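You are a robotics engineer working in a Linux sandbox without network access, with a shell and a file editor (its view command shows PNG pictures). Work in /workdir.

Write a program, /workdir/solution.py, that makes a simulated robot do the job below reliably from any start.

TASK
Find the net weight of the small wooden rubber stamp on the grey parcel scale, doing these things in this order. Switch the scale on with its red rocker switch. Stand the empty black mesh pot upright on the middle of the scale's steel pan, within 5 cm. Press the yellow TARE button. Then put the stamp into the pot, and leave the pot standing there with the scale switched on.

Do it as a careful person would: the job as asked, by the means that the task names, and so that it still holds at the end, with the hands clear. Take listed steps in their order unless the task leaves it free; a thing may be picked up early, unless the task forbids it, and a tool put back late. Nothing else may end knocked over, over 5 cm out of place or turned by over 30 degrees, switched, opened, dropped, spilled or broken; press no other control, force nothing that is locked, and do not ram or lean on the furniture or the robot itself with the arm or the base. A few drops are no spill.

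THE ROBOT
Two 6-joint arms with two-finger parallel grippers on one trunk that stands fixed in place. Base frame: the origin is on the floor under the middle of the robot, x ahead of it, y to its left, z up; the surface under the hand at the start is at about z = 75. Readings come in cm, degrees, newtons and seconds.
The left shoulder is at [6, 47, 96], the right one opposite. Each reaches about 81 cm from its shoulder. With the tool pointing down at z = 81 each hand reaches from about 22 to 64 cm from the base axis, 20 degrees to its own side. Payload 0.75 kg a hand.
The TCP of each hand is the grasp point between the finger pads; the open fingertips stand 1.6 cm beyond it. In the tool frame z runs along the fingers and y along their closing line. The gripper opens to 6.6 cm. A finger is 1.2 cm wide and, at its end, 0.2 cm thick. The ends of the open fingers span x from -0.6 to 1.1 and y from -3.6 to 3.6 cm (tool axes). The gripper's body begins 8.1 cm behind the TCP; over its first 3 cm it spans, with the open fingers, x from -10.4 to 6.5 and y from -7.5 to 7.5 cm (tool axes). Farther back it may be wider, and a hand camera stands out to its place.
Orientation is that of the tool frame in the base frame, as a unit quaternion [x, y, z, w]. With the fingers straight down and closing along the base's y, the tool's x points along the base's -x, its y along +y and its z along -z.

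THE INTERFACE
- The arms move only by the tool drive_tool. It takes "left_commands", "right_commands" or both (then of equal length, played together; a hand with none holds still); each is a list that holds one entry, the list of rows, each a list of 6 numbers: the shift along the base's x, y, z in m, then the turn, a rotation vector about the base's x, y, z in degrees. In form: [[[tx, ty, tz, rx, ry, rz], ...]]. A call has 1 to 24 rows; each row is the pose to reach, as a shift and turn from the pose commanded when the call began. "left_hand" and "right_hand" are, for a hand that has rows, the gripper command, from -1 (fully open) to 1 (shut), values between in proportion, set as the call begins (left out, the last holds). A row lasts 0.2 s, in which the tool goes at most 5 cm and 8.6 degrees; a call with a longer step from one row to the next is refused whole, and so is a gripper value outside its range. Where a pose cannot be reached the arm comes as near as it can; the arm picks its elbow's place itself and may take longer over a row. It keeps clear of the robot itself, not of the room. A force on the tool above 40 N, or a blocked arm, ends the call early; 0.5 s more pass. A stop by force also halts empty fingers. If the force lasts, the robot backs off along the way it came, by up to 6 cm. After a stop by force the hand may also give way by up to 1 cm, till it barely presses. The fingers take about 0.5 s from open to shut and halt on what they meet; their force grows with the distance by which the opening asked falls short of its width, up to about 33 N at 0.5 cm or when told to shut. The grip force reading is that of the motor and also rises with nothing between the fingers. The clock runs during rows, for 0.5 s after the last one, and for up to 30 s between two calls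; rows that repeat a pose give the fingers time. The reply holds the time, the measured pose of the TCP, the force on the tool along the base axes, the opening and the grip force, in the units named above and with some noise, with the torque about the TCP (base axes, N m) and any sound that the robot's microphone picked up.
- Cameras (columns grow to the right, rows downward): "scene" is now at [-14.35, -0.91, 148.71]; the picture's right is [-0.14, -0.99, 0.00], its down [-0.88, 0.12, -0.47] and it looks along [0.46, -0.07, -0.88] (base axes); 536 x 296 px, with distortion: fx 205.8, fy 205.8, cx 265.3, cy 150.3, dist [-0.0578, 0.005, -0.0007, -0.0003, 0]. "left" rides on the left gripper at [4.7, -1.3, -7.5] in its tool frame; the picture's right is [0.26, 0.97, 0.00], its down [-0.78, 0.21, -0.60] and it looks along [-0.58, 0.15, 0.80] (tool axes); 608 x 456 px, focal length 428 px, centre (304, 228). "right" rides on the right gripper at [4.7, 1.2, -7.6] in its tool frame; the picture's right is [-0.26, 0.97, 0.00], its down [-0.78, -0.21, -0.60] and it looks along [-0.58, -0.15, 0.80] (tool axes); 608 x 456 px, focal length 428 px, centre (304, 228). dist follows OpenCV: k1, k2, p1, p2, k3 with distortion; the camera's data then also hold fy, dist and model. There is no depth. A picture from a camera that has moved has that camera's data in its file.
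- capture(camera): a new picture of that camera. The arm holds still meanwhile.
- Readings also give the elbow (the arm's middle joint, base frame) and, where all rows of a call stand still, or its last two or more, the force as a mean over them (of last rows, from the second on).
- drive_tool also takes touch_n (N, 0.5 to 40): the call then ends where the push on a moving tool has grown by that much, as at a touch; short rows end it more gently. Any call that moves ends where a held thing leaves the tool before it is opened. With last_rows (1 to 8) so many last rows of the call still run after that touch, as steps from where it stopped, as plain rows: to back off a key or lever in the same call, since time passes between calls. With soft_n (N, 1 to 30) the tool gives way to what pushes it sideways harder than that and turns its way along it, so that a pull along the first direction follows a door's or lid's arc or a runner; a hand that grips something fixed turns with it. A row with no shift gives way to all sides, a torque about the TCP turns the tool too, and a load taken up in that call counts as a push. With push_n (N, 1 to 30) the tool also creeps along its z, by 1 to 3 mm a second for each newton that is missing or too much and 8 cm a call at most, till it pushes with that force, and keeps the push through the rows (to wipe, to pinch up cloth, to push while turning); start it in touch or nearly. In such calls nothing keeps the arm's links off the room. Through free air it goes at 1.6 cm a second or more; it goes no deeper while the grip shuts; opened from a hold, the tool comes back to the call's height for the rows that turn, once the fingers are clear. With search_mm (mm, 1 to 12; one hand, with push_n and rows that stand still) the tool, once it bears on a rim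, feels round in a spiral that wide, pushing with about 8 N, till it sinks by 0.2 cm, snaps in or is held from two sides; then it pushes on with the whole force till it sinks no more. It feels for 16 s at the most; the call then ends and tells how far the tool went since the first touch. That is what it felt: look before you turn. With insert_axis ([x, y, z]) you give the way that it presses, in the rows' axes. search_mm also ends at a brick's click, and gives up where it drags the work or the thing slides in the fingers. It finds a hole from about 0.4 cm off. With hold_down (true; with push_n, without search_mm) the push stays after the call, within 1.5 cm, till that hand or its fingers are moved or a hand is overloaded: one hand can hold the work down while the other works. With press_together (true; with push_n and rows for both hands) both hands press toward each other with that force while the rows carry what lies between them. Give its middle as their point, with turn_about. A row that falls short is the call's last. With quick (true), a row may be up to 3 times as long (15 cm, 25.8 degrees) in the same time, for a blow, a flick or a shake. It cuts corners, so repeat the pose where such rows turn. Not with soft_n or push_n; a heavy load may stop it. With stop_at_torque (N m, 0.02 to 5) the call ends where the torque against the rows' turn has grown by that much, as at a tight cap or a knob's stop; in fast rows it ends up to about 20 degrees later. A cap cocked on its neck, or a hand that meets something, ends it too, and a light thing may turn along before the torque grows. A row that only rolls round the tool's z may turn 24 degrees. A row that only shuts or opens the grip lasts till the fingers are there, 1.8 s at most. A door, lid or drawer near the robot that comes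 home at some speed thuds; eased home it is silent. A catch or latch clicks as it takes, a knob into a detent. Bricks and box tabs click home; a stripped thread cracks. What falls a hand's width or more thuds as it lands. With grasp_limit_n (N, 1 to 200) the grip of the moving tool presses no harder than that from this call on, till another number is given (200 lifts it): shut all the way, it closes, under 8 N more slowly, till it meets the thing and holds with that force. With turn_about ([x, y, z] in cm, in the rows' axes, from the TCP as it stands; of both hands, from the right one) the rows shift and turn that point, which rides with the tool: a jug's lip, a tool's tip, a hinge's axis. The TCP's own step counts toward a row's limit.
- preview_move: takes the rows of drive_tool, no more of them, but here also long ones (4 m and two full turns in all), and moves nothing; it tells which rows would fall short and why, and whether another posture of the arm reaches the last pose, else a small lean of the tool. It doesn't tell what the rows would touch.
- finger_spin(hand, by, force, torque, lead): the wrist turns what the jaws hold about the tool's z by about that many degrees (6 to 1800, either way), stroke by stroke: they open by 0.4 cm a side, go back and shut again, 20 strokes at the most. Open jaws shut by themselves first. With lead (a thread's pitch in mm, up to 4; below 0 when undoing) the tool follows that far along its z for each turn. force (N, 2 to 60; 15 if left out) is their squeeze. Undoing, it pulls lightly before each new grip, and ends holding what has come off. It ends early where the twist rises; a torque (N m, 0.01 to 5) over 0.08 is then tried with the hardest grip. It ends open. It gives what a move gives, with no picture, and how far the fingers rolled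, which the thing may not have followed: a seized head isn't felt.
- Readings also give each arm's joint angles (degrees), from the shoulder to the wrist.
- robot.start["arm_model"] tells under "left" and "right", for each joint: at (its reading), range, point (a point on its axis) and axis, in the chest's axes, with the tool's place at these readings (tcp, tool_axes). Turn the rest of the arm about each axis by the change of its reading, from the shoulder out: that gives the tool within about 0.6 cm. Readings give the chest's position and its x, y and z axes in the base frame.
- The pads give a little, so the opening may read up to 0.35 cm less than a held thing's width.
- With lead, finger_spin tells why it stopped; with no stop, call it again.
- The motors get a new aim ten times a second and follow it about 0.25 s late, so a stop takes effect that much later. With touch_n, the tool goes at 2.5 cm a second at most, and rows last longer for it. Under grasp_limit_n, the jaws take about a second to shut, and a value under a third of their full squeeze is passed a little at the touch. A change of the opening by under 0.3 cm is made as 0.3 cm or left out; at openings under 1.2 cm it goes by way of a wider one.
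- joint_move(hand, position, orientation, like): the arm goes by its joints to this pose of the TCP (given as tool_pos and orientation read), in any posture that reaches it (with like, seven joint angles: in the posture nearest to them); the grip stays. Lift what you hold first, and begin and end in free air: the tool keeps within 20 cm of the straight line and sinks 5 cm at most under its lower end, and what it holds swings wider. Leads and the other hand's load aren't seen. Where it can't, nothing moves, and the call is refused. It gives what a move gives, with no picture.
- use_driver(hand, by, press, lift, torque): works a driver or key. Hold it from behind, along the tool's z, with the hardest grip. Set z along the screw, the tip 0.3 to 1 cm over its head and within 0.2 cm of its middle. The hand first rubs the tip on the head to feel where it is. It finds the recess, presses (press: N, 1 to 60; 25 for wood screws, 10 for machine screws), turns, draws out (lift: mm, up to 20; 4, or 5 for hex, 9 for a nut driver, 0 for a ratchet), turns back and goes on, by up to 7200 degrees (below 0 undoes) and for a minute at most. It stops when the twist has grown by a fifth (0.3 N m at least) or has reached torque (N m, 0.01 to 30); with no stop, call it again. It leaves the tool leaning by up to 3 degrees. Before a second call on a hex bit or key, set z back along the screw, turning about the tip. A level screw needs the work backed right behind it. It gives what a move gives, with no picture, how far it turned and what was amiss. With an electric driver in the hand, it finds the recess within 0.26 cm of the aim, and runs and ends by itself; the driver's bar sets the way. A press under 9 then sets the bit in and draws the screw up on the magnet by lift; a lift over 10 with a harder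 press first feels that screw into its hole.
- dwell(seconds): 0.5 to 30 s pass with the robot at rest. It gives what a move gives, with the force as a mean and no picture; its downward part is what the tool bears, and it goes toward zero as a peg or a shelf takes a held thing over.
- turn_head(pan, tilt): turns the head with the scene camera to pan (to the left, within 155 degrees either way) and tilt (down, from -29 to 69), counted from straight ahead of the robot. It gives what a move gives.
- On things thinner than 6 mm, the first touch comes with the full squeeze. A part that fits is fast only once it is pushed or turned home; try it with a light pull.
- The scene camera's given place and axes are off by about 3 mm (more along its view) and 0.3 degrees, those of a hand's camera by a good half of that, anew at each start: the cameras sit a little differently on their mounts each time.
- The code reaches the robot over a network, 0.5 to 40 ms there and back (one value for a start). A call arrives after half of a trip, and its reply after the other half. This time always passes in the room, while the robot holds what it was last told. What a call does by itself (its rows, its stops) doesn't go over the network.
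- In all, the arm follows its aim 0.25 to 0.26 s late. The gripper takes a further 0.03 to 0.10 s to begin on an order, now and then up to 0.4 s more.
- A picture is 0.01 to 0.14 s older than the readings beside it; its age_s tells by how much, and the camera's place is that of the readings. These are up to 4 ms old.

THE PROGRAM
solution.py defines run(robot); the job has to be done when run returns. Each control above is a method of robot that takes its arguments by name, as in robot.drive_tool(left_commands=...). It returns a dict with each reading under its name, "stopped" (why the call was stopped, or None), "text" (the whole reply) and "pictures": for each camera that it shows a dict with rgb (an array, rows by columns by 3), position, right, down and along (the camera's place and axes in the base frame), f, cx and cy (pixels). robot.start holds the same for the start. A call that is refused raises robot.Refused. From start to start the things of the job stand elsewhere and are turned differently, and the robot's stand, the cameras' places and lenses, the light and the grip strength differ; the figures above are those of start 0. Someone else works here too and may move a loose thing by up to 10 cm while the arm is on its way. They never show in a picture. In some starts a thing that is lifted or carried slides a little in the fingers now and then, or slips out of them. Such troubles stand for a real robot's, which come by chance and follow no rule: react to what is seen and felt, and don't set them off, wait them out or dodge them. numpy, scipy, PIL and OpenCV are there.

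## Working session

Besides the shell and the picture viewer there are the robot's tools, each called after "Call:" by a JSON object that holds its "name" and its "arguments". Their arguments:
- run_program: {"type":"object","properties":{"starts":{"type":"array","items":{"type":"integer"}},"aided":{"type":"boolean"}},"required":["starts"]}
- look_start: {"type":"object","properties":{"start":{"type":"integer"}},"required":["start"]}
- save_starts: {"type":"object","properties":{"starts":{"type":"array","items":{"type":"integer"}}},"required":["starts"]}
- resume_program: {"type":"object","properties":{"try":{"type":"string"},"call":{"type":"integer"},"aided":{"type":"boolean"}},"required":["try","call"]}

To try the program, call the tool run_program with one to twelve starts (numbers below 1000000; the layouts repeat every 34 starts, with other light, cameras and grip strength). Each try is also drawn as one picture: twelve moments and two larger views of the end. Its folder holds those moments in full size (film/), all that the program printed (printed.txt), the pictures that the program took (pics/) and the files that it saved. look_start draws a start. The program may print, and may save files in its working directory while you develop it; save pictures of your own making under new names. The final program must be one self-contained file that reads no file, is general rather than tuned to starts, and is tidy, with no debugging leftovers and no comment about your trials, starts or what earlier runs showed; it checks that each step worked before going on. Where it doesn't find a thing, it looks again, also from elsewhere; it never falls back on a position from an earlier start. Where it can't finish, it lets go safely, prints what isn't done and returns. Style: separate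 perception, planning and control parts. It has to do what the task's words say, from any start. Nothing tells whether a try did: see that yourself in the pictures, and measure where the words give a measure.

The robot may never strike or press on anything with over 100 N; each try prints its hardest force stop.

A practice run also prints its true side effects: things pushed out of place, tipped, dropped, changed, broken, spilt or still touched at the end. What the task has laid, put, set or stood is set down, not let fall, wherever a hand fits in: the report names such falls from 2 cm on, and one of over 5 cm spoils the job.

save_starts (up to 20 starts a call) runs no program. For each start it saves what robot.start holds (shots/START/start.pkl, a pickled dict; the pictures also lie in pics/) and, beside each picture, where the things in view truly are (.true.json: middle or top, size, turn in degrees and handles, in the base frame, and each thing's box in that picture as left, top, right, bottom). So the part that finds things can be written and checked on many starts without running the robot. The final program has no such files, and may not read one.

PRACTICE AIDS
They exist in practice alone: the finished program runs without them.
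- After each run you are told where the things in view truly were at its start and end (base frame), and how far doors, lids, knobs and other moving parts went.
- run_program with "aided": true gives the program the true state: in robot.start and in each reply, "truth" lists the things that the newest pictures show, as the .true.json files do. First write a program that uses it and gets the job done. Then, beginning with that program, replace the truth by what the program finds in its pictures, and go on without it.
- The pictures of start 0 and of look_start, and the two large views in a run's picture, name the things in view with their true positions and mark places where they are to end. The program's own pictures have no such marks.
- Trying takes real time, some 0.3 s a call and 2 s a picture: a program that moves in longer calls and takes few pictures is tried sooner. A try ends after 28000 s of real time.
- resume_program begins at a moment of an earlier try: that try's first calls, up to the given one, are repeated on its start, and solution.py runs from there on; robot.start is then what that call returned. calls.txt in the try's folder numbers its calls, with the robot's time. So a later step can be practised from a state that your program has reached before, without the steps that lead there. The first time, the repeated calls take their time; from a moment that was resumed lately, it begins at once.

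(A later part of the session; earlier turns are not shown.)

```bash
cd /workdir && cat src/f_job.py
```

```text
HEAD_LOOKS = ((0, 50), (20, 54), (-20, 54))
HAND_LOOKS = box((50, 33), (-25, 25, 0, -48, 48), (0,))
SURE, LIKELY = 0.78, 0.6  # scores of a fit
MOST_TILT = 13.0  # of a resting thing, as a hand sees it


class Scout:
    """Looks for the things, with the head and with the hands, and keeps the world up to date."""

    def __init__(self, body):
        self.body = body
        self.world = World()
        self.first_places = {}
        self.misses = {}  # per thing, where a hand has looked for it in vain

    def locate(self, *things):
        self.body.park()
        view = self.body.scene(*HEAD_LOOKS[0])
        for thing in things:
            last = self.world.pop(thing, None)
            self.world[thing] = self._search(thing, view, last)
            self.first_places.setdefault(thing, thing.underside(self.world[thing]))

    def _search(self, thing, view, last):
        """Look with the head; what it leaves in doubt, or shows lying, is looked at with a hand."""
        leads = []
        for look in HEAD_LOOKS:
            view = view if look == HEAD_LOOKS[0] else self.body.scene(*look)
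            for fit in self._scene_fits(thing, view, last):
                missed = np.linalg.norm(fit.pose.p - self.misses.get(thing, np.inf)) < 2.0
                if fit.score > SURE and not missed and not is_lying(fit.pose):
                    return fit.pose
                leads.append(fit)
        points = []
        for fit in sorted(leads, key=lambda fit: -fit.score):
            if fit.score > LIKELY and all(np.linalg.norm(fit.pose.p - point) > 8.0 for point in points):
                points.append(thing.underside(fit.pose))
        for point in [*points[:3], *HAND_LOOKS]:
            pose = self._search_from_above(thing, self.world.ground(point))
            if pose is not None:
                self.misses.pop(thing, None)
                return pose
        raise Setback(f"the {thing.name} can't be found")

    def _scene_fits(self, thing, view, last):
        """Fits of a thing in a scene picture: standing near its last place, standing anywhere, lying anywhere."""
        if thing is SCALE:
            pose = find_scale(view, np.array([48.0, 0.0, BENCH_HEIGHT + PAN_HEIGHT]), 26)
            yield from [Fit(pose, {}, {}, 1.0)] if pose else []
            return
        near = [(self.world.ground(last.p), 3)] if last else []
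        wide = [(self.world[SCALE].p, 22)] + [(np.array([45.0, y, BENCH_HEIGHT]), 26) for y in (-25, 25)]
        for areas, lying in ((near, False), (wide, False), (wide, True)):
            fits = [fit for middle, radius in areas
                    for fit in find_far(view, thing.shape, thing.postures(middle, lying), radius)]
            yield from sorted((fit for fit in fits if self.world.bears(thing, fit.pose)), key=lambda fit: -fit.score)

    def _search_from_above(self, thing, point):
        hand, _ = self.aim_camera(point, 33.0)
        view = hand.view()
        fit = find_at_rest(view, thing, point, 15.0)
        if fit.score > 0.7 and np.linalg.norm(thing.levelling(fit.pose)) < MOST_TILT:
            return hand.straighten(view, thing, fit.pose)
        return None

    def aim_camera(self, point, distance, avoid=()):
        """Bring a hand's camera over a point; return the hand and its line of sight."""
        near = {side: hand.tool for side, hand in self.body.hands.items()}
        side, tool, sight = plan_look(self.body.arms, self.world, point, near, distance, avoid)
        hand = self.body.take_turn(side)
        hand.travel(tool, 1.0)
        return hand, sight

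    def look_at(self, hand, thing, guess, radius):
        """A hand's view of a thing near a guess, the fit in that view, and where the thing is for this hand."""
        view = hand.view()
        for part in hand.load.thing.shape if hand.load else ():
            view.block((hand.tool @ hand.load.held)(part.corners), 6)
        fit = find_close(view, thing.shape, guess, radius)
        if fit.score < (0.4 if hand.load else LIKELY) or np.linalg.norm(thing.levelling(fit.pose)) > MOST_TILT:
            self.misses[thing] = self.world[thing].p
            raise Setback(f"the {thing.name} isn't where it was seen")
        return view, fit, hand.straighten(view, thing, fit.pose)

    def close_in(self, hand, thing, contact):
        """Come down over a thing, looking on the way; return where it is for this hand.

        contact gives the tool's pose at the thing for a pose of the thing."""
        def over(pose):
            return [hover(thing, pose, contact(pose), height) for height in thing.looks]

        hand.travel(over(self.world[thing])[0], 0.8)
        pose = self.look_at(hand, thing, self.world[thing], 3.5)[2]
        for _ in range(4):
            high, low = over(pose)
            if np.linalg.norm(flat(low.p - hand.tool.p)) > 2.5:
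                hand.move(high, 0.8)
            else:
                hand.move(low, 0.25)
            pose = self.look_at(hand, thing, pose, 2.0)[2]
            if np.linalg.norm(over(pose)[1].p - hand.tool.p) < 0.8:
                return pose
        raise Setback(f"the hand doesn't settle over the {thing.name}")

    def check_load(self, hand):
        """See whether and how a hand still holds its thing."""
        load = hand.load
        if hand.opening < load.thing.widths[0]:
            raise Setback(f"the {load.thing.name} has slipped out of the fingers")
        fit = find_held(hand.view(), load.thing.shape, hand.tool, load.held)
        if fit:
            load.held = hand.tool.inverse @ fit.pose

    def read_scale(self):
        """What the display shows, as read_digits tells it; where glare hides it, it is seen from elsewhere."""
        sights, texts = [], []
        for _ in range(4):
            hand, sight = self.aim_camera(self.world[SCALE](DISPLAY.mean(0)), 22.0, sights)
            sights.append(sight)
            view, fit, _ = self.look_at(hand, SCALE, self.world[SCALE], 3.5)
            text = read_display(view, fit.pose)
            if text or text == "" and text in texts:
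                return text
            texts.append(text)
        return None

    def stamp_is_in_pot(self):
        for _ in range(2):
            pot = self.world[POT]
            hand, _ = self.aim_camera(pot((0, 0, POT_HEIGHT)), 20.0)
            view, fit, _ = self.look_at(hand, POT, pot, 3.5)
            share = wood_in_pot(view, fit.pose)
            if share is not None:
                return share > 0.04
        raise Setback("the pot's floor can't be seen")


class Handler:
    """Presses, picks up and sets down."""

    def __init__(self, body, scout):
        self.body, self.scout, self.world = body, scout, scout.world

    def press(self, spot):
        """Press a spot of the scale's panel with the shut fingers; tell whether it clicked."""
        side, axes = plan_press(self.body.arms, self.world, self.world[SCALE](spot))
        hand = self.body.take_turn(side)
        point = self.scout.close_in(hand, SCALE, lambda scale: pressing_pose(scale(spot), axes))(spot)
        contact = pressing_pose(point, axes)
        hand.grip(0)
        hand.move(contact.shifted(UP * 1.0), 0.12, 1.0, point)
        clicked = hand.push(2.5)
        hand.move(contact.shifted(UP * 6.0), 1.5)
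        hand.grip(FULL_OPENING)
        return clicked

    def pick_up(self, hand, thing, grip):
        """Grip a thing and lift it to carrying height."""
        pose = self.scout.close_in(hand, thing, grip)
        hand.move(grip(pose).shifted(-2.5 * is_lying(pose) * grip(pose).R[:, 2]), 0.15, 1.5)
        with suppress(Setback):
            pose = self.scout.look_at(hand, thing, pose, 1.0)[2]
        hand.move(grip(pose), 0.15, 1.5)
        held, place = hand.tool.inverse @ pose, thing.underside(pose)
        hand.grip(0)
        if not thing.widths[0] < hand.opening < thing.widths[1]:
            raise Setback(f"the fingers have missed the {thing.name}")
        hand.load = Load(thing, held, place, is_lying(pose))
        hand.move(hand.tool.shifted(UP * (self.world[SCALE].p[2] + CARRY_HEIGHT - place[2])), 1.0, 2.0)
        self.scout.check_load(hand)

    def holding_pose(self, hand, point):
        return plan_hold(hand.arm, self.world, hand.load, point, hand.reading)

    def hold_at(self, hand, point, within):
        """Carry the load till its underside is at a point."""
        hand.move(self.holding_pose(hand, point), within, 2.0, point)
        self.scout.check_load(hand)

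    def set_down(self, hand, point):
        self.hold_at(hand, point + CARRY_HEIGHT * UP, 0.5)
        self.hold_at(hand, point + 1.5 * UP, 0.25)
        if not hand.feel_down(4.0):
            raise Setback(f"nothing bears the {hand.load.thing.name}")
        self.let_go(hand, 3.6)

    def lower_into_pot(self, hand):
        """Bring the stamp over the pot, lower it to the pot's floor and let it go."""
        pot, load = self.world[POT], hand.load
        over_rim = UP * (POT_HEIGHT + 1.0)
        inward = unit(flat(hand.arm.shoulder - pot.p))
        entry = self.holding_pose(hand, pot.p + over_rim)
        hand.move(entry.shifted(10.5 * inward + CARRY_HEIGHT * UP - over_rim), 1.0, 2.0)
        hand.move(entry.shifted(10.5 * inward + 0.7 * UP), 1.0, 2.0)
        for back in (4.0, 0.0, 0.0):
            self.hold_at(hand, pot.p + over_rim + back * (inward + 0.2 * UP), 0.15 + 0.2 * back)
            pot = self.scout.look_at(hand, POT, pot, 2.5)[2]
        entry = self.holding_pose(hand, pot.p + over_rim)
        low, gap = plan_lowering(hand.arm, pot, entry, load.held, hand.opening)
        hand.move(entry.shifted(UP * -3.0), 0.15, 0.7, pot.p + over_rim - 3 * UP)
        pot = self.scout.look_at(hand, POT, pot, 1.0)[2]
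        self.scout.check_load(hand)
        low, gap = plan_lowering(hand.arm, pot, entry, load.held, hand.opening)
        hand.move(low.shifted(UP * 1.5), 0.2, 0.8)
        hand.feel_down(hand.tool.p[2] - low.p[2] + gap + 1.0)
        if hand.tool.p[2] > low.p[2] + 1.2:
            raise Setback("the stamp doesn't go down into the pot")
        self.let_go(hand, 0.6)

    def let_go(self, hand, by):
        hand.grip(hand.opening + by)
        hand.load = None
        hand.rise(hand.tool.p[2] + 6.0)
        hand.grip(FULL_OPENING)

    def take_home(self, hand):
        """Lift a hand's load clear of everything, turn it as it is to rest, and set it down on its home."""
        load = hand.load
        past_pot = load.thing is STAMP and self.world.is_over_pan(hand.tool.p)
        height = self.world[SCALE].p[2] + CARRY_HEIGHT + (POT_HEIGHT if past_pot else 3.0)
        hand.rise(height + np.linalg.norm(load.held.p))
        low = load.home + 1.5 * UP
        hand.move(self.holding_pose(hand, low).shifted(UP * (height - low[2])), 1.0, 2.0)
        self.set_down(hand, load.home)

    def stand_up(self, hand, thing, point):
        """Stand a lying thing on a point; if it lies the wrong way for the hand to do that, only turn it."""
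        cost, grip = plan_righting(hand.arm, self.world, thing, self.world[thing])
        awkward = cost > 4.0
        if awkward and thing is POT:
            self.drag_pot(hand)
        else:
            self.pick_up(hand, thing, plan_relaying(hand.arm, self.world) if awkward else grip)
            hand.load.home, hand.load.lying = point, awkward
            self.take_home(hand)

    def drag_pot(self, hand):
        grip, shift, angle = plan_dragging(hand.arm, self.world)
        pot = self.scout.close_in(hand, POT, grip)
        hand.move(grip(pot).shifted(UP), 0.15, 1.5)
        if not hand.feel_down(2.5):
            raise Setback("the fingers have missed the pot")
        hand.grip(0)
        hand.drag(shift, angle)
        self.let_go(hand, FULL_OPENING)

    def free_hands(self):
        """Set down what a setback has left in a hand, and draw back with open fingers."""
        for hand in self.body.hands.values():
            if hand.load and hand.opening > hand.load.thing.widths[0]:
                try:
                    self.take_home(hand)
                except Setback:
                    hand.feel_down(hand.tool.p[2] - BENCH_HEIGHT)
                    self.let_go(hand, 0.6)
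            hand.load = None
            if hand.opening < FULL_OPENING - 0.3:
                hand.grip(max(hand.opening, 3.2))
                hand.rise(BENCH_HEIGHT + TRAVEL_HEIGHT)
                hand.grip(FULL_OPENING)


POT_TOLERANCE = 4.3  # from the middle of the pan; the task allows 5
MOST_ATTEMPTS = 18


class Job:
    """The task's steps in their order, each checked before the next."""

    def __init__(self, robot):
        self.body = Body(robot)
        self.scout = Scout(self.body)
        self.handler = Handler(self.body, self.scout)
        self.world = self.scout.world
        self.switched_on = self.tared = self.stamp_lifted = self.stamp_in_pot = False
        self.weight = None
        self.drift = np.zeros(3)  # how far from its aim the hand has stood the pot

    def open_steps(self):
        steps = ((self.switched_on, self.switch_on, "switching the scale on"),
                 (self.world.pot_offset < POT_TOLERANCE, self.stand_pot, "standing the pot on the middle of the pan"),
                 (self.tared, self.tare, "pressing TARE"),
                 (self.stamp_in_pot, self.put_stamp, "putting the stamp into the pot"))
        return [(step, name) for done, step, name in steps if not done]

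    def switch_on(self):
        clicked = self.handler.press(ROCKER_ON)
        text = self.scout.read_scale()
        if text == "" or text is None and not clicked:
            raise Setback("the display stays dark")
        self.switched_on = True

    def stand_pot(self):
        world, body = self.world, self.body
        if STAMP not in self.scout.first_places:
            self.scout.locate(STAMP)
        hand = body.take_turn(body.nearest_side(world[POT].p))
        spot = plan_spot(body.arms, world[SCALE], hand.side, body.nearest_side(self.scout.first_places[STAMP]))
        if is_lying(world[POT]):
            self.handler.stand_up(hand, POT, spot)
            return
        grips = [partial(wall_grip, wall=wall) for wall in (-1, 1)]
        self.handler.pick_up(hand, POT, plan_transfer(hand.arm, world, POT, grips, spot + CARRY_HEIGHT * UP))
        self.handler.set_down(hand, spot - self.drift)
        self.scout.locate(SCALE, POT)
        if np.linalg.norm(world[POT].p - spot) < 4.0:
            self.drift += flat(world[POT].p - spot)
        if world.pot_offset >= POT_TOLERANCE:
            raise Setback("the pot stands too far from the middle of the pan")

    def tare(self):
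        clicked = self.handler.press(TARE)
        text = self.scout.read_scale()
        self.switched_on = text != ""
        if text != "0" and not (text is None and clicked):
            raise Setback("the display doesn't show 0")
        self.tared = True

    def put_stamp(self):
        world, body, scout = self.world, self.body, self.scout
        if not (self.stamp_lifted and scout.stamp_is_in_pot()):
            self.stamp_lifted = False
            scout.locate(STAMP)
            hand = body.take_turn(body.nearest_side(world[STAMP].p))
            if is_lying(world[STAMP]):
                vacated = scout.first_places[STAMP], scout.first_places[POT]
                self.handler.stand_up(hand, STAMP, min(vacated, key=lambda p: np.linalg.norm(p - hand.arm.shoulder)))
                return
            grip = plan_transfer(hand.arm, world, STAMP, [knob_grip], world[POT].p + UP * (POT_HEIGHT + 1.0))
            self.handler.pick_up(hand, STAMP, grip)
            self.stamp_lifted = True
            self.handler.lower_into_pot(hand)
            if not scout.stamp_is_in_pot():
                raise Setback("the stamp isn't in the pot")
        self.stamp_in_pot = True
        self.weight = scout.read_scale()

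    def attempt_next_step(self):
        """Clear the hands, see how things stand and try the first open step; tell whether the job is done."""
        self.handler.free_hands()
        self.scout.locate(SCALE, POT)
        for step, _ in self.open_steps():
            step()
            return False
        return True

    def withdraw(self):
        self.handler.free_hands()
        self.body.park()
        return True

    def run(self):
        persist(self.attempt_next_step, MOST_ATTEMPTS)
        persist(self.withdraw, 3)
        for _, name in self.open_steps():
            print(f"Not done: {name}.")
        if self.weight:
            print(f"The stamp's net weight is {self.weight} g.")


def persist(action, attempts):
    """Repeat an action, through setbacks, till it tells that it is done."""
    for _ in range(attempts):
        try:
            if action():
                return
        except Setback as setback:
            print(f"Setback: {setback}.")


def run(robot):
    Job(robot).run()
```

```bash
cd /workdir && cat src/a_head.py src/b_shapes.py
```

```text
"""Weigh a rubber stamp in a tared pot on a parcel scale.

Lengths are in cm and angles in degrees unless a name says otherwise. The file has four parts:
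the shapes of the things, perception, planning and control.
"""
from contextlib import suppress
from dataclasses import dataclass
from functools import partial
from itertools import product

import cv2
import numpy as np
from scipy.spatial.transform import Rotation

UP = np.array([0.0, 0.0, 1.0])


def turn(vector):
    """The rotation matrix of a rotation vector in degrees."""
    return Rotation.from_rotvec(np.asarray(vector, float), degrees=True).as_matrix()


def turn_vector(matrix):
    return Rotation.from_matrix(matrix).as_rotvec(degrees=True)


def unit(vector):
    return vector / (np.linalg.norm(vector, axis=-1, keepdims=True) + 1e-12)


def flat(vector):
    return np.asarray(vector, float) * (1.0, 1.0, 0.0)


def heading(vector):
    return np.degrees(np.arctan2(vector[1], vector[0]))


def angle_between(a, b):
    return np.degrees(np.arccos(np.clip(unit(a) @ unit(b), -1.0, 1.0)))


def turn_onto(a, b):
    """The shortest turn, as a rotation vector, that takes one direction to another."""
    return unit(np.cross(a, b)) * angle_between(a, b)


def wrapped(angle):
    return (angle + 180.0) % 360.0 - 180.0


@dataclass(frozen=True)
class Pose:
    """A frame: its origin and its axes (the columns of R) in the frame above it."""
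    p: np.ndarray
    R: np.ndarray

    def __call__(self, points):
        return np.asarray(points, float) @ self.R.T + self.p

    def __matmul__(self, other):
        return Pose(self(other.p), self.R @ other.R)

    @property
    def inverse(self):
        return Pose(-self.p @ self.R, self.R.T)

    @property
    def lean(self):
        return angle_between(self.R[:, 2], UP)

    def step_to(self, other):
        """The shift and the turn, as six numbers, that take this pose to another."""
        return np.concatenate([other.p - self.p, turn_vector(other.R @ self.R.T)])

    def shifted(self, shift):
        return Pose(self.p + shift, self.R)

    def turned(self, vector, about=None):
        about = self.p if about is None else about
        R = turn(vector)
        return Pose(about + R @ (self.p - about), R @ self.R)


# ---------------------------------------------------------------------------------------------
# Shapes: each thing is a few convex parts in its own frame
# ---------------------------------------------------------------------------------------------

# Mixes of red, green, blue and colourfulness in which a part is brighter than what lies around it.
CHANNELS = {
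    "light": (0.33, 0.34, 0.33, 0.0),
    "black": (-0.2, -0.2, -0.2, -0.7),
    "dark": (0.0, -0.5, -0.5, 0.0),
    "steel": (0.8, 0.0, 0.2, 0.0),
    "red": (1.0, -0.5, -0.5, 0.0),
    "yellow": (0.5, 0.5, -1.0, 0.0),
    "wood": (0.7, 0.0, -0.7, 0.0),
}


@dataclass(frozen=True)
class Part:
    name: str
    corners: np.ndarray
    channel: str = None  # None: the part only hides others
    weight: float = 1.0
    solid: bool = True


@dataclass(frozen=True, eq=False)
class Thing:
    name: str
    shape: tuple
    bounds: np.ndarray
    yaws: range  # the turns about the vertical in which it looks different
    looks: tuple  # the heights over its contact from which a hand looks at it
    widths: tuple = None  # the least and the greatest opening of fingers that hold it

    @property
    def middle(self):
        return self.bounds.mean(0)

    def rest(self, lying):
        """The thing standing or lying on level ground, with its middle over the origin."""
        axes = turn((90.0 * lying, 0, 0))
        return Pose(-flat(axes @ self.middle) - UP * (self.bounds @ axes[2]).min(), axes)

    def postures(self, point, lying=False):
        """The thing in its different turns, at rest on a point."""
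        yaws = range(0, 360, 12) if lying else self.yaws
        return [Pose(point, turn(UP * yaw)) @ self.rest(lying) for yaw in yaws]

    def underside(self, pose):
        """The point on which the thing rests in a pose."""
        return pose(self.rest(is_lying(pose)).inverse.p)

    def levelling(self, pose):
        """The turn that brings the thing from a tilted pose to rest."""
        return turn_onto(pose.R @ self.rest(is_lying(pose)).R[2], UP)


def is_lying(pose):
    return pose.lean > 45


def focus(shape):
    """The middle of a shape's main parts."""
    return np.mean([part.corners.mean(0) for part in shape if part.weight == 1.0] or [np.zeros(3)], axis=0)


def box(xs, ys, zs):
    return np.array(list(product(xs, ys, zs)), float)


def lathe(*profile, sides=36):
    """The corners of a round body, from its (radius, height) profile."""
    angles = np.arange(sides) * 2 * np.pi / sides
    return np.array([(r * np.cos(a), r * np.sin(a), z) for r, z in profile for a in angles])


def finger(side, opening):
    """A finger's wedge in the tool frame."""
    tip = box((-0.12, 0.87), (0.0, 0.18), (1.6,))
    root = box((-2.05, 1.97), (0.52, 2.59), (-3.9,))
    return (np.vstack([tip, root]) + (0.0, opening / 2, 0.0)) * (1.0, side, 1.0)


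def finger_root(side, opening):
    return (box((-2.8, 2.7), (0.5, 5.0), (-4.0, -6.2)) + (0.0, opening / 2, 0.0)) * (1.0, side, 1.0)


FINGERTIP = np.array([0.3, 0.0, 1.6])

# The scale: the origin is the middle of the pan's top, the control panel lies toward -y.
PAN_HEIGHT = 5.8
ROCKER = np.array([12.7, -16.35, -0.85])
ROCKER_ON = ROCKER + (1.1, 0.0, 0.15)
TARE = np.array([6.25, -16.35, -1.0])
DISPLAY = box((-7.47, 2.55), (-17.97, -14.74), (-1.46,))
PAN = Part("pan", box((-18.8, 18.8), (-13.3, 13.3), (0.0,)), "steel", 0.3)
PANEL = (Part("rocker", ROCKER + box((-1.38, 1.38), (-0.78, 0.78), (0.0, -0.35)), "red"),
         Part("tare", TARE + box((-1.4, 1.4), (-1.0, 1.0), (0.0, -0.15)), "yellow"),
         Part("display", DISPLAY, "light"))
SCALE = Thing("scale", (PAN, *PANEL), box((-19, 19), (-19.6, 13.4), (-PAN_HEIGHT, 0)), range(0, 360, 10), (10.0, 4.5))

# The display's bold type: each glyph is one stroke, in half millimetres from the top left of its cell.
DIGIT_WIDTH = 31.6
GLYPHS = {
    "0": "16,7 10,10 7,16 6,24 7,33 10,39 16,41 22,39 25,33 25,24 25,16 22,10 16,7",
    "1": "7,14 17,8 17,41 7,41 27,41",
    "2": "6,15 9,9 16,7 22,9 25,15 21,22 10,32 6,41 26,41",
    "3": "6,14 9,9 16,7 22,9 24,15 21,21 14,24 22,26 26,33 23,39 16,41 9,39 6,34",
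    "4": "22,41 22,8 20,8 4,33 28,33",
    "5": "25,8 9,8 7,24 12,22 18,21 24,24 26,31 23,39 16,41 9,39 6,35",
    "6": "24,12 21,8 16,7 10,10 6,18 6,27 8,37 16,41 23,39 25,31 23,24 17,21 10,24 7,29",
    "7": "6,8 25,8 18,21 14,31 13,41",
    "8": "16,23 9,21 7,15 9,9 16,7 22,9 24,15 22,21 16,23 8,26 6,33 9,39 16,41 23,39 26,33 23,26 16,23",
    "9": "7,36 10,40 15,41 22,38 25,30 26,21 23,11 16,7 8,10 6,18 8,25 14,28 21,25 25,20",
    "-": "17,32 27,32",
    "g": "26,33 22,39 15,40 9,37 6,29 9,20 15,17 22,19 27,25 27,17 27,46 24,51 17,53 11,52 9,49",
}

# The pot and the stamp: the origin is the middle of the foot.
POT_HEIGHT, POT_RADIUS, POT_INSIDE, POT_FLOOR = 9.8, 4.0, 3.75, 0.4
RIM = Part("rim", lathe((POT_RADIUS, POT_HEIGHT), (POT_RADIUS, 9.3)), "black", solid=False)
FOOT = Part("foot", lathe((3.88, 0.0), (3.88, 1.05)), "dark", 0.7)
POT = Thing("pot", (RIM, FOOT), box((-4, 4), (-4, 4), (0, POT_HEIGHT)), range(1), (11.0, 5.0), (0.1, 1.2))

KNOB_HEIGHT = 6.2
BLOCK = Part("block", box((-2.9, 2.9), (-1.25, 1.25), (0.4, 1.9)), "wood")
NECK = Part("neck", lathe((0.8, 1.9), (0.6, 4.25), sides=12))
KNOB = Part("knob", lathe((0.63, 4.25), (1.3, KNOB_HEIGHT), (1.16, 7.1), (0.55, 7.45), sides=24), "dark")
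STAMP = Thing("stamp", (BLOCK, NECK, KNOB), box((-3, 3), (-1.4, 1.4), (0, 7.5)), range(0, 180, 18), (11.0, 4.0),
              (0.9, 3.2))
```

```bash
cd /workdir && cat src/c_vision.py
```

```text
# ---------------------------------------------------------------------------------------------
# Perception
# ---------------------------------------------------------------------------------------------

class View:
    """A picture, its camera's pose, and the pixels that show the robot or what it holds."""

    def __init__(self, picture, camera=None, pivot=None):
        self.rgb = np.asarray(picture["rgb"], np.float32)
        self.camera = camera or camera_pose(picture)
        self.pivot = self.camera.p if pivot is None else pivot  # the camera's errors turn about it
        self.focal = np.array([picture["f"], picture.get("fy", picture["f"])])
        self.centre = np.array([picture["cx"], picture["cy"]]) - 0.5
        self.distortion = picture.get("dist")
        self.blocked = np.ones(self.rgb.shape[:2], np.uint8)
        self.blocked[3:-3, 3:-3] = 0
        self._images = {}

    def project(self, points):
        q = self.camera.inverse(points)
        xy = q[..., :2] / np.maximum(q[..., 2:], 0.3)
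        if self.distortion is not None:
            k1, k2, p1, p2, k3 = self.distortion
            r2 = np.minimum((xy ** 2).sum(-1, keepdims=True), 3.0)
            skew = 2 * (xy @ (p2, p1))[..., None]
            xy = xy * (1 + r2 * (k1 + r2 * (k2 + r2 * k3)) + skew) + r2 * (p2, p1)
        return xy * self.focal + self.centre

    def pixel_size(self, point):
        return max(self.camera.inverse(point)[2], 1.0) / self.focal[0]

    def block(self, corners, margin):
        """Leave out the pixels of a convex body and so many pixels around it."""
        hull = cv2.convexHull(np.round(self.project(corners)).astype(np.int32))
        cv2.fillConvexPoly(self.blocked, hull, 1)
        cv2.polylines(self.blocked, [hull], True, 1, 2 * margin + 1)

    def pixels(self, uv):
        """The rows and columns of points, held within the picture."""
        height, width = self.blocked.shape
        return (np.clip(uv[..., 1] + 0.5, 0, height - 1).astype(int),
                np.clip(uv[..., 0] + 0.5, 0, width - 1).astype(int))

    def shows(self, uv):
        return self.blocked[self.pixels(uv)] == 0

    def image(self, channel, blur):
        if (channel, blur) not in self._images:
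            mixed = np.dstack([self.rgb, np.ptp(self.rgb, axis=2)]) @ np.float32(CHANNELS[channel])
            self._images[channel, blur] = cv2.GaussianBlur(mixed, (0, 0), blur)
        return self._images[channel, blur]

    def slopes(self, channel, blur):
        """Where a channel falls: vectors of length near 1 at clear edges, and near 0 elsewhere."""
        rows, columns = np.gradient(self.image(channel, blur))
        fall = -np.dstack([columns, rows]) * (2.5 * blur)
        fall /= np.linalg.norm(fall, axis=2, keepdims=True) + 15.0
        return fall * (self.blocked == 0)[..., None]


def camera_pose(picture):
    axes = np.array([picture["right"], picture["down"], picture["along"]], float).T
    return Pose(np.array(picture["position"], float), Rotation.from_matrix(axes).as_matrix())


def sample(image, uv):
    return cv2.remap(image, uv.astype(np.float32), None, cv2.INTER_LINEAR, borderMode=cv2.BORDER_REPLICATE)


def outline(view, shape, pose, spacing):
    """Per part, points on its silhouette (in the thing's frame) and their outward picture normals."""
    hulls = []
    for part in shape:
        uv = view.project(pose(part.corners)).astype(np.float32)
        order = cv2.convexHull(uv, returnPoints=False)[:, 0]
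        hulls.append((part, part.corners[order], uv[order], pose(part.corners)[:, 2].mean()))
    for part, corners, uv, height in hulls:
        if part.channel is None or len(corners) < 3:
            continue
        ends = np.concatenate([[0.0], np.cumsum(np.linalg.norm(np.roll(uv, -1, 0) - uv, axis=1))])
        count = int(np.clip(ends[-1] / spacing, 20, 300))
        along = (np.arange(count) + 0.5) * ends[-1] / count
        side = np.clip(np.searchsorted(ends, along) - 1, 0, len(corners) - 1)
        share = (along - ends[side]) / (ends[side + 1] - ends[side] + 1e-9)
        step = (np.roll(corners, -1, 0) - corners)[side]
        points = corners[side] + share[:, None] * step
        at = view.project(pose(points))
        tangents = unit(view.project(pose(points + 0.05 * unit(step))) - at)
        normals = tangents[:, ::-1] * (1.0, -1.0)
        seen = np.ones(count, bool)
        for other, _, hull, other_height in hulls:
            if other.solid and other_height > height + 0.2:
                seen &= [cv2.pointPolygonTest(hull, (float(u), float(v)), True) < -1 for u, v in at]
        yield part, points[seen], normals[seen]


def nearest_edges(view, channel, uv, normals, span):
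    """How far along each normal the channel falls most sharply, and by how much it falls there."""
    blur = 0.8 if span <= 5 else 1.5
    offsets = np.arange(-span - 2, span + 2.1, 0.5)
    lines = uv[:, None] + offsets[:, None] * normals[:, None]
    tangents = (normals[:, ::-1] * (1.0, -1.0))[:, None]
    profile = sum(sample(view.image(channel, blur), lines + k * tangents) for k in (-1.5, 0.0, 1.5)) / 3
    fall = (profile[:, :-4] - profile[:, 4:]) * 1.5 * blur * view.shows(lines)[:, 2:-2]
    offsets = offsets[2:-2]
    peaks = (fall[:, 1:-1] >= fall[:, :-2]) & (fall[:, 1:-1] > fall[:, 2:])
    best = 1 + np.argmax(fall[:, 1:-1] * peaks * np.exp(-0.7 * (offsets[1:-1] / span) ** 2), axis=1)
    before, top, after = (fall[np.arange(len(uv)), best + k] for k in (-1, 0, 1))
    between = np.clip(0.5 * (before - after) / np.minimum(before - 2 * top + after, -1e-6), -0.5, 0.5)
    return offsets[best] + 0.5 * between, top * peaks[np.arange(len(uv)), best - 1]


@dataclass(frozen=True)
class Doubt:
    """How far a guessed pose may be off: across, up, in its yaw, and by a turn about the view's pivot."""
    across: float
    up: float
    yaw: float
    aim: float = 0.0


HAND_DOUBT = Doubt(1.5, 1.5, 8.0, 3.5)


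@dataclass(frozen=True)
class Fit:
    pose: Pose
    support: dict  # per part, the share of its visible outline that lies on an edge
    visible: dict  # per part, the share of its outline that is in view
    score: float  # the mean support of the parts, each counted as far as it is in view


def fit_shape(view, shape, guess, doubt, spans=(12, 8, 4, 2.5, 2.5), spacing=5.0, enough=0.4):
    """Move a shape from a guessed pose till its outline lies on the picture's edges.

    A part counts in full toward the score where the share `enough` of its outline is in view."""
    sigma = np.array([doubt.across, doubt.across, doubt.up, doubt.yaw] + 3 * [doubt.aim])

    def pose_at(x):
        x = x * sigma
        return guess.turned(x[3] * UP).shifted(x[:3]).turned(x[4:], view.pivot)

    def edges(pose, span):
        for part, points, normals in outline(view, shape, pose, spacing):
            uv = view.project(pose(points))
            shown = view.shows(uv)
            offsets, falls = np.zeros((2, 0))
            if shown.any():
                offsets, falls = nearest_edges(view, part.channel, uv[shown], normals[shown], span)
            yield part, points[shown], normals[shown], uv[shown], offsets, falls, shown.sum() / max(len(uv), 1)

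    x = np.zeros(7)
    for span in spans:
        found = [(points, normals, (uv * normals).sum(1) + offsets, part.weight * np.clip(falls / 20 - 0.2, 0, 1))
                 for part, points, normals, uv, offsets, falls, _ in edges(pose_at(x), span)]
        points, normals, targets, weights = (np.concatenate(column) for column in zip(*found))

        def misses(x):
            return (view.project(pose_at(x)(points)) * normals).sum(1) - targets

        slopes = np.array([(misses(x + 0.01 * e) - misses(x)) / 0.01 for e in np.eye(7)])
        for tolerance in (span, span / 2, span / 4, span / 4):
            miss = misses(x)
            w = 0.3 * weights / (1 + (miss / max(tolerance, 0.8)) ** 2) ** 2 / max(1.0, span / 3) ** 2
            x = x - np.linalg.solve((slopes * w) @ slopes.T + np.eye(7), (slopes * w) @ miss + x)

    support, visible, counts = {}, {}, {}
    for part, _, _, _, offsets, falls, share in edges(pose_at(x), 3):
        support[part.name] = np.sum((abs(offsets) < 1.5) & (falls > 8)) / max(len(falls), 1)
        visible[part.name] = share
        counts[part.name] = part.weight * min(1.0, share / enough)
    score = sum(support[name] * counts[name] for name in counts) / max(sum(counts.values()), 1.2)
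    return Fit(pose_at(x), support, visible, score)


def likely_poses(view, shape, guesses, radius, blur, count):
    """Slide each guess over a level square; return the poses whose outlines best follow the picture's slopes."""
    step = 1.3 * blur * view.pixel_size(guesses[0](focus(shape)))
    ticks = np.arange(-radius, radius + 1e-6, step)
    shifts = box(ticks, ticks, (0.0,))
    slopes = {part.channel: view.slopes(part.channel, blur) for part in shape if part.channel}
    scores = np.zeros((len(guesses), len(shifts)))
    for score, guess in zip(scores, guesses):
        for part, points, normals in outline(view, shape, guess, 10.0 * blur):
            if len(points):
                uv = view.project(guess(points) + shifts[:, None])
                score += part.weight * (slopes[part.channel][view.pixels(uv)] * normals).sum(2).mean(1)
    best, which = scores.max(0), scores.argmax(0)
    poses = []
    for _ in range(count):
        k = best.argmax()
        poses.append(guesses[which[k]].shifted(shifts[k]))
        best[np.linalg.norm(shifts - shifts[k], axis=1) < 4 * step] = -np.inf
    return poses


def best_fit(view, shape, guesses, doubt, **options):
    return max((fit_shape(view, shape, guess, doubt, **options) for guess in guesses), key=lambda fit: fit.score)


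def find_anywhere(view, shape, guesses, radius):
    """A thing in a hand camera's picture, within a radius of one of some guesses."""
    higher = [guess.shifted(UP * height) for guess in guesses for height in (0, -1.2, 1.2)]
    return best_fit(view, shape, guesses[:1] + likely_poses(view, shape, higher, radius, 2.5, 3), HAND_DOUBT)


def find_close(view, shape, guess, radius):
    """A thing in a hand camera's picture, within a radius of a guess that the hand's sag may have turned."""
    fit = fit_shape(view, shape, guess, HAND_DOUBT)
    if fit.score > 0.93:
        return fit
    leans = [np.zeros(3)] + [turn(UP * a) @ (4.0, 0, 0) for a in range(0, 360, 72)]
    guesses = [guess.turned(lean + UP * yaw, guess(focus(shape))) for lean in leans for yaw in (0, -5, 5)]
    return find_anywhere(view, shape, guesses, radius)


def find_mount(picture, mount, opening):
    """A hand camera's pose in the tool frame, trued by where the fingers show in its picture."""
    view = View(picture, mount)
    view.blocked[int(0.72 * len(view.blocked)):] = 1
    fingers = [Part(str(side), finger(side, opening), "dark", solid=False) for side in (-1, 1)]
    fit = fit_shape(view, fingers, Pose(np.zeros(3), np.eye(3)), Doubt(0.2, 0.2, 0.2), (20, 14, 8, 4, 2.5), 4.0)
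    return fit.pose.inverse @ mount if fit.score > 0.7 else mount


def contrast(view, part, pose):
    """How much a flat part of the panel stands out from the panel at its two ends."""
    middle, image = part.corners.mean(0), view.image(part.channel, 0.6)
    inside = middle + 0.4 * (part.corners - middle)
    beside = middle + box((-1, 1), (0,), (0,)) * (np.ptp(part.corners[:, 0]) / 2 + 1.0)
    return sample(image, view.project(pose(inside))[None]).mean() - sample(image, view.project(pose(beside))[None]).mean()


def find_scale(view, middle, radius):
    """The scale in a picture of the scene camera, or None."""
    guesses = [Pose(middle, turn(UP * yaw)) for yaw in range(0, 180, 4)]
    for start in likely_poses(view, [PAN], guesses, radius, 1.5, 3):
        fit = fit_shape(view, [PAN], start, Doubt(2.0, 0.3, 4.0), (5, 3, 2), 3.0)
        ways = fit.pose, fit.pose.turned(180 * UP)
        marks = [np.sum(np.clip([contrast(view, part, pose) for part in PANEL], -20, 40)) for pose in ways]
        if fit.support["pan"] > 0.7 and max(marks) > 55 and np.ptp(marks) > 25:
            return ways[int(np.argmax(marks))]
    return None


def find_far(view, shape, guesses, radius):
    """A small thing in a picture of the scene camera: the fits within a radius of some guesses, best first."""
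    starts = likely_poses(view, shape, guesses, radius, 0.8, 3)
    fits = [fit_shape(view, shape, start, Doubt(0.7, 0.1, 15.0), (2, 2), 1.5) for start in starts]
    return sorted(fits, key=lambda fit: -fit.score)


def find_held(view, shape, tool, held):
    """A thing in the fingers, which may have shifted, swung about the fingertips or slid down; or None."""
    expected, closing = tool @ held, tool.R[:, 1]
    for swings in (range(-14, 15, 7), range(-49, 50, 7)):
        guesses = [expected.turned(swing * closing + lean * np.cross(closing, UP), tool(FINGERTIP / 2)).shifted(-drop * UP)
                   for swing, lean, drop in product(swings, (0, -5, 5), (0.0, 0.8))]
        starts = [expected] + likely_poses(view, shape, guesses, 1.0, 3.5, 6)
        fit = best_fit(view, shape, starts, Doubt(0.3, 0.3, 3.0, 4.0), enough=0.07)
        if fit.score > 0.65 and min(fit.support.values()) > 0.35:
            return fit
    return None


def is_wrong_way_round(view, pot):
    """Whether a lying pot's pose has the mouth at the darker end, where the foot is."""
    foot, mouth = (sample(view.image("black", 0.6), view.project(pot(lathe((1, z), (2, z), (3, z))))[None]).mean()
                   for z in (POT_FLOOR, POT_HEIGHT))
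    return mouth > foot


def find_at_rest(view, thing, point, radius):
    """A thing in a hand camera's picture, standing or lying within a radius of a point."""
    ways = (False,) if thing is SCALE else (False, True)
    fit = max((find_anywhere(view, thing.shape, thing.postures(point, lying), radius) for lying in ways),
              key=lambda fit: fit.score)
    if thing is POT and is_lying(fit.pose) and is_wrong_way_round(view, fit.pose):
        return find_close(view, POT.shape, fit.pose.turned(180 * UP, fit.pose(POT.middle)), 1.5)
    return fit


def wood_in_pot(view, pot):
    """The share of the pot's floor, as far as it shows through the mouth, that is covered with wood; or None."""
    inside = view.blocked == 0
    for height in (POT_FLOOR, POT_HEIGHT):
        disc = np.zeros_like(view.blocked)
        ring = view.project(pot(lathe((POT_INSIDE, height))))
        cv2.fillConvexPoly(disc, cv2.convexHull(np.round(ring).astype(np.int32)), 1)
        inside &= disc > 0
    if inside.sum() * view.pixel_size(pot.p) ** 2 < 20:
        return None
    warmth = view.image("wood", 1.5) / (view.image("light", 1.5) + 15)
    return np.mean(warmth[inside] > np.percentile(warmth[inside], 25) + 0.15)


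def display_image(view, scale):
    """The display seen square on, 20 pixels a cm; and the share of it that is in view."""
    (left, low, z), (right, high, _) = DISPLAY.min(0), DISPLAY.max(0)
    x, y = np.meshgrid(np.arange(left + 0.2, right - 0.2, 0.05), np.arange(high - 0.15, low + 0.15, -0.05))
    uv = view.project(scale(np.dstack([x, y, np.full_like(x, z)])))
    return sample(view.image("light", 0.5), uv), view.shows(uv).mean()


def glyph_image(glyph):
    image = np.zeros((4 * 59, 4 * 32), np.uint8)
    stroke = np.array([point.split(",") for point in GLYPHS[glyph].split()], np.int32)
    cv2.polylines(image, [4 * stroke], False, 255, 29)
    return cv2.GaussianBlur(np.float32(image[::4, ::4]), (0, 0), 1.3)


def read_digits(image):
    """The number on the display, as text; "" if the display is blank, None if it can't be made out."""
    image = cv2.GaussianBlur(image, (0, 0), 1.0)
    depth = cv2.morphologyEx(image, cv2.MORPH_BLACKHAT, cv2.getStructuringElement(cv2.MORPH_ELLIPSE, (15, 15)))
    ink = depth / (cv2.blur(cv2.dilate(depth, np.ones((5, 21), np.uint8)), (9, 3)) + 6.0)
    ink = cv2.copyMakeBorder(ink, 3, 3, 3, 3, cv2.BORDER_CONSTANT, value=0)

    def match(glyph, left):
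        left = max(0, int(round(left)))
        return cv2.matchTemplate(ink[:, left:left + 38], glyph_image(glyph), cv2.TM_CCOEFF_NORMED).max()

    def layouts():
        """The centred text's possible signs and numbers of digits, with its first digit's place."""
        for sign, count in product(("", "-"), (1, 2, 3)):
            left = (image.shape[1] - (count + 1.6 - 0.6 * len(sign)) * DIGIT_WIDTH) / 2
            if not sign or match(sign, left - DIGIT_WIDTH) > 0.6:
                yield match("g", left + (count + 0.5) * DIGIT_WIDTH), sign, count, left

    unit_match, text, count, left = max(layouts())
    if unit_match < 0.55:
        return "" if np.percentile(depth[5:-5, 40:-40], 90) < 6 and image.mean() < 235 else None
    for place in range(count):
        matches = sorted((match(digit, left + place * DIGIT_WIDTH), digit) for digit in "0123456789")
        if matches[-1][0] < max(0.6, matches[-2][0] + 0.02):
            return None
        text += matches[-1][1]
    return text


def read_display(view, scale):
    image, shown = display_image(view, scale)
    return read_digits(image) if shown > 0.93 else None
```

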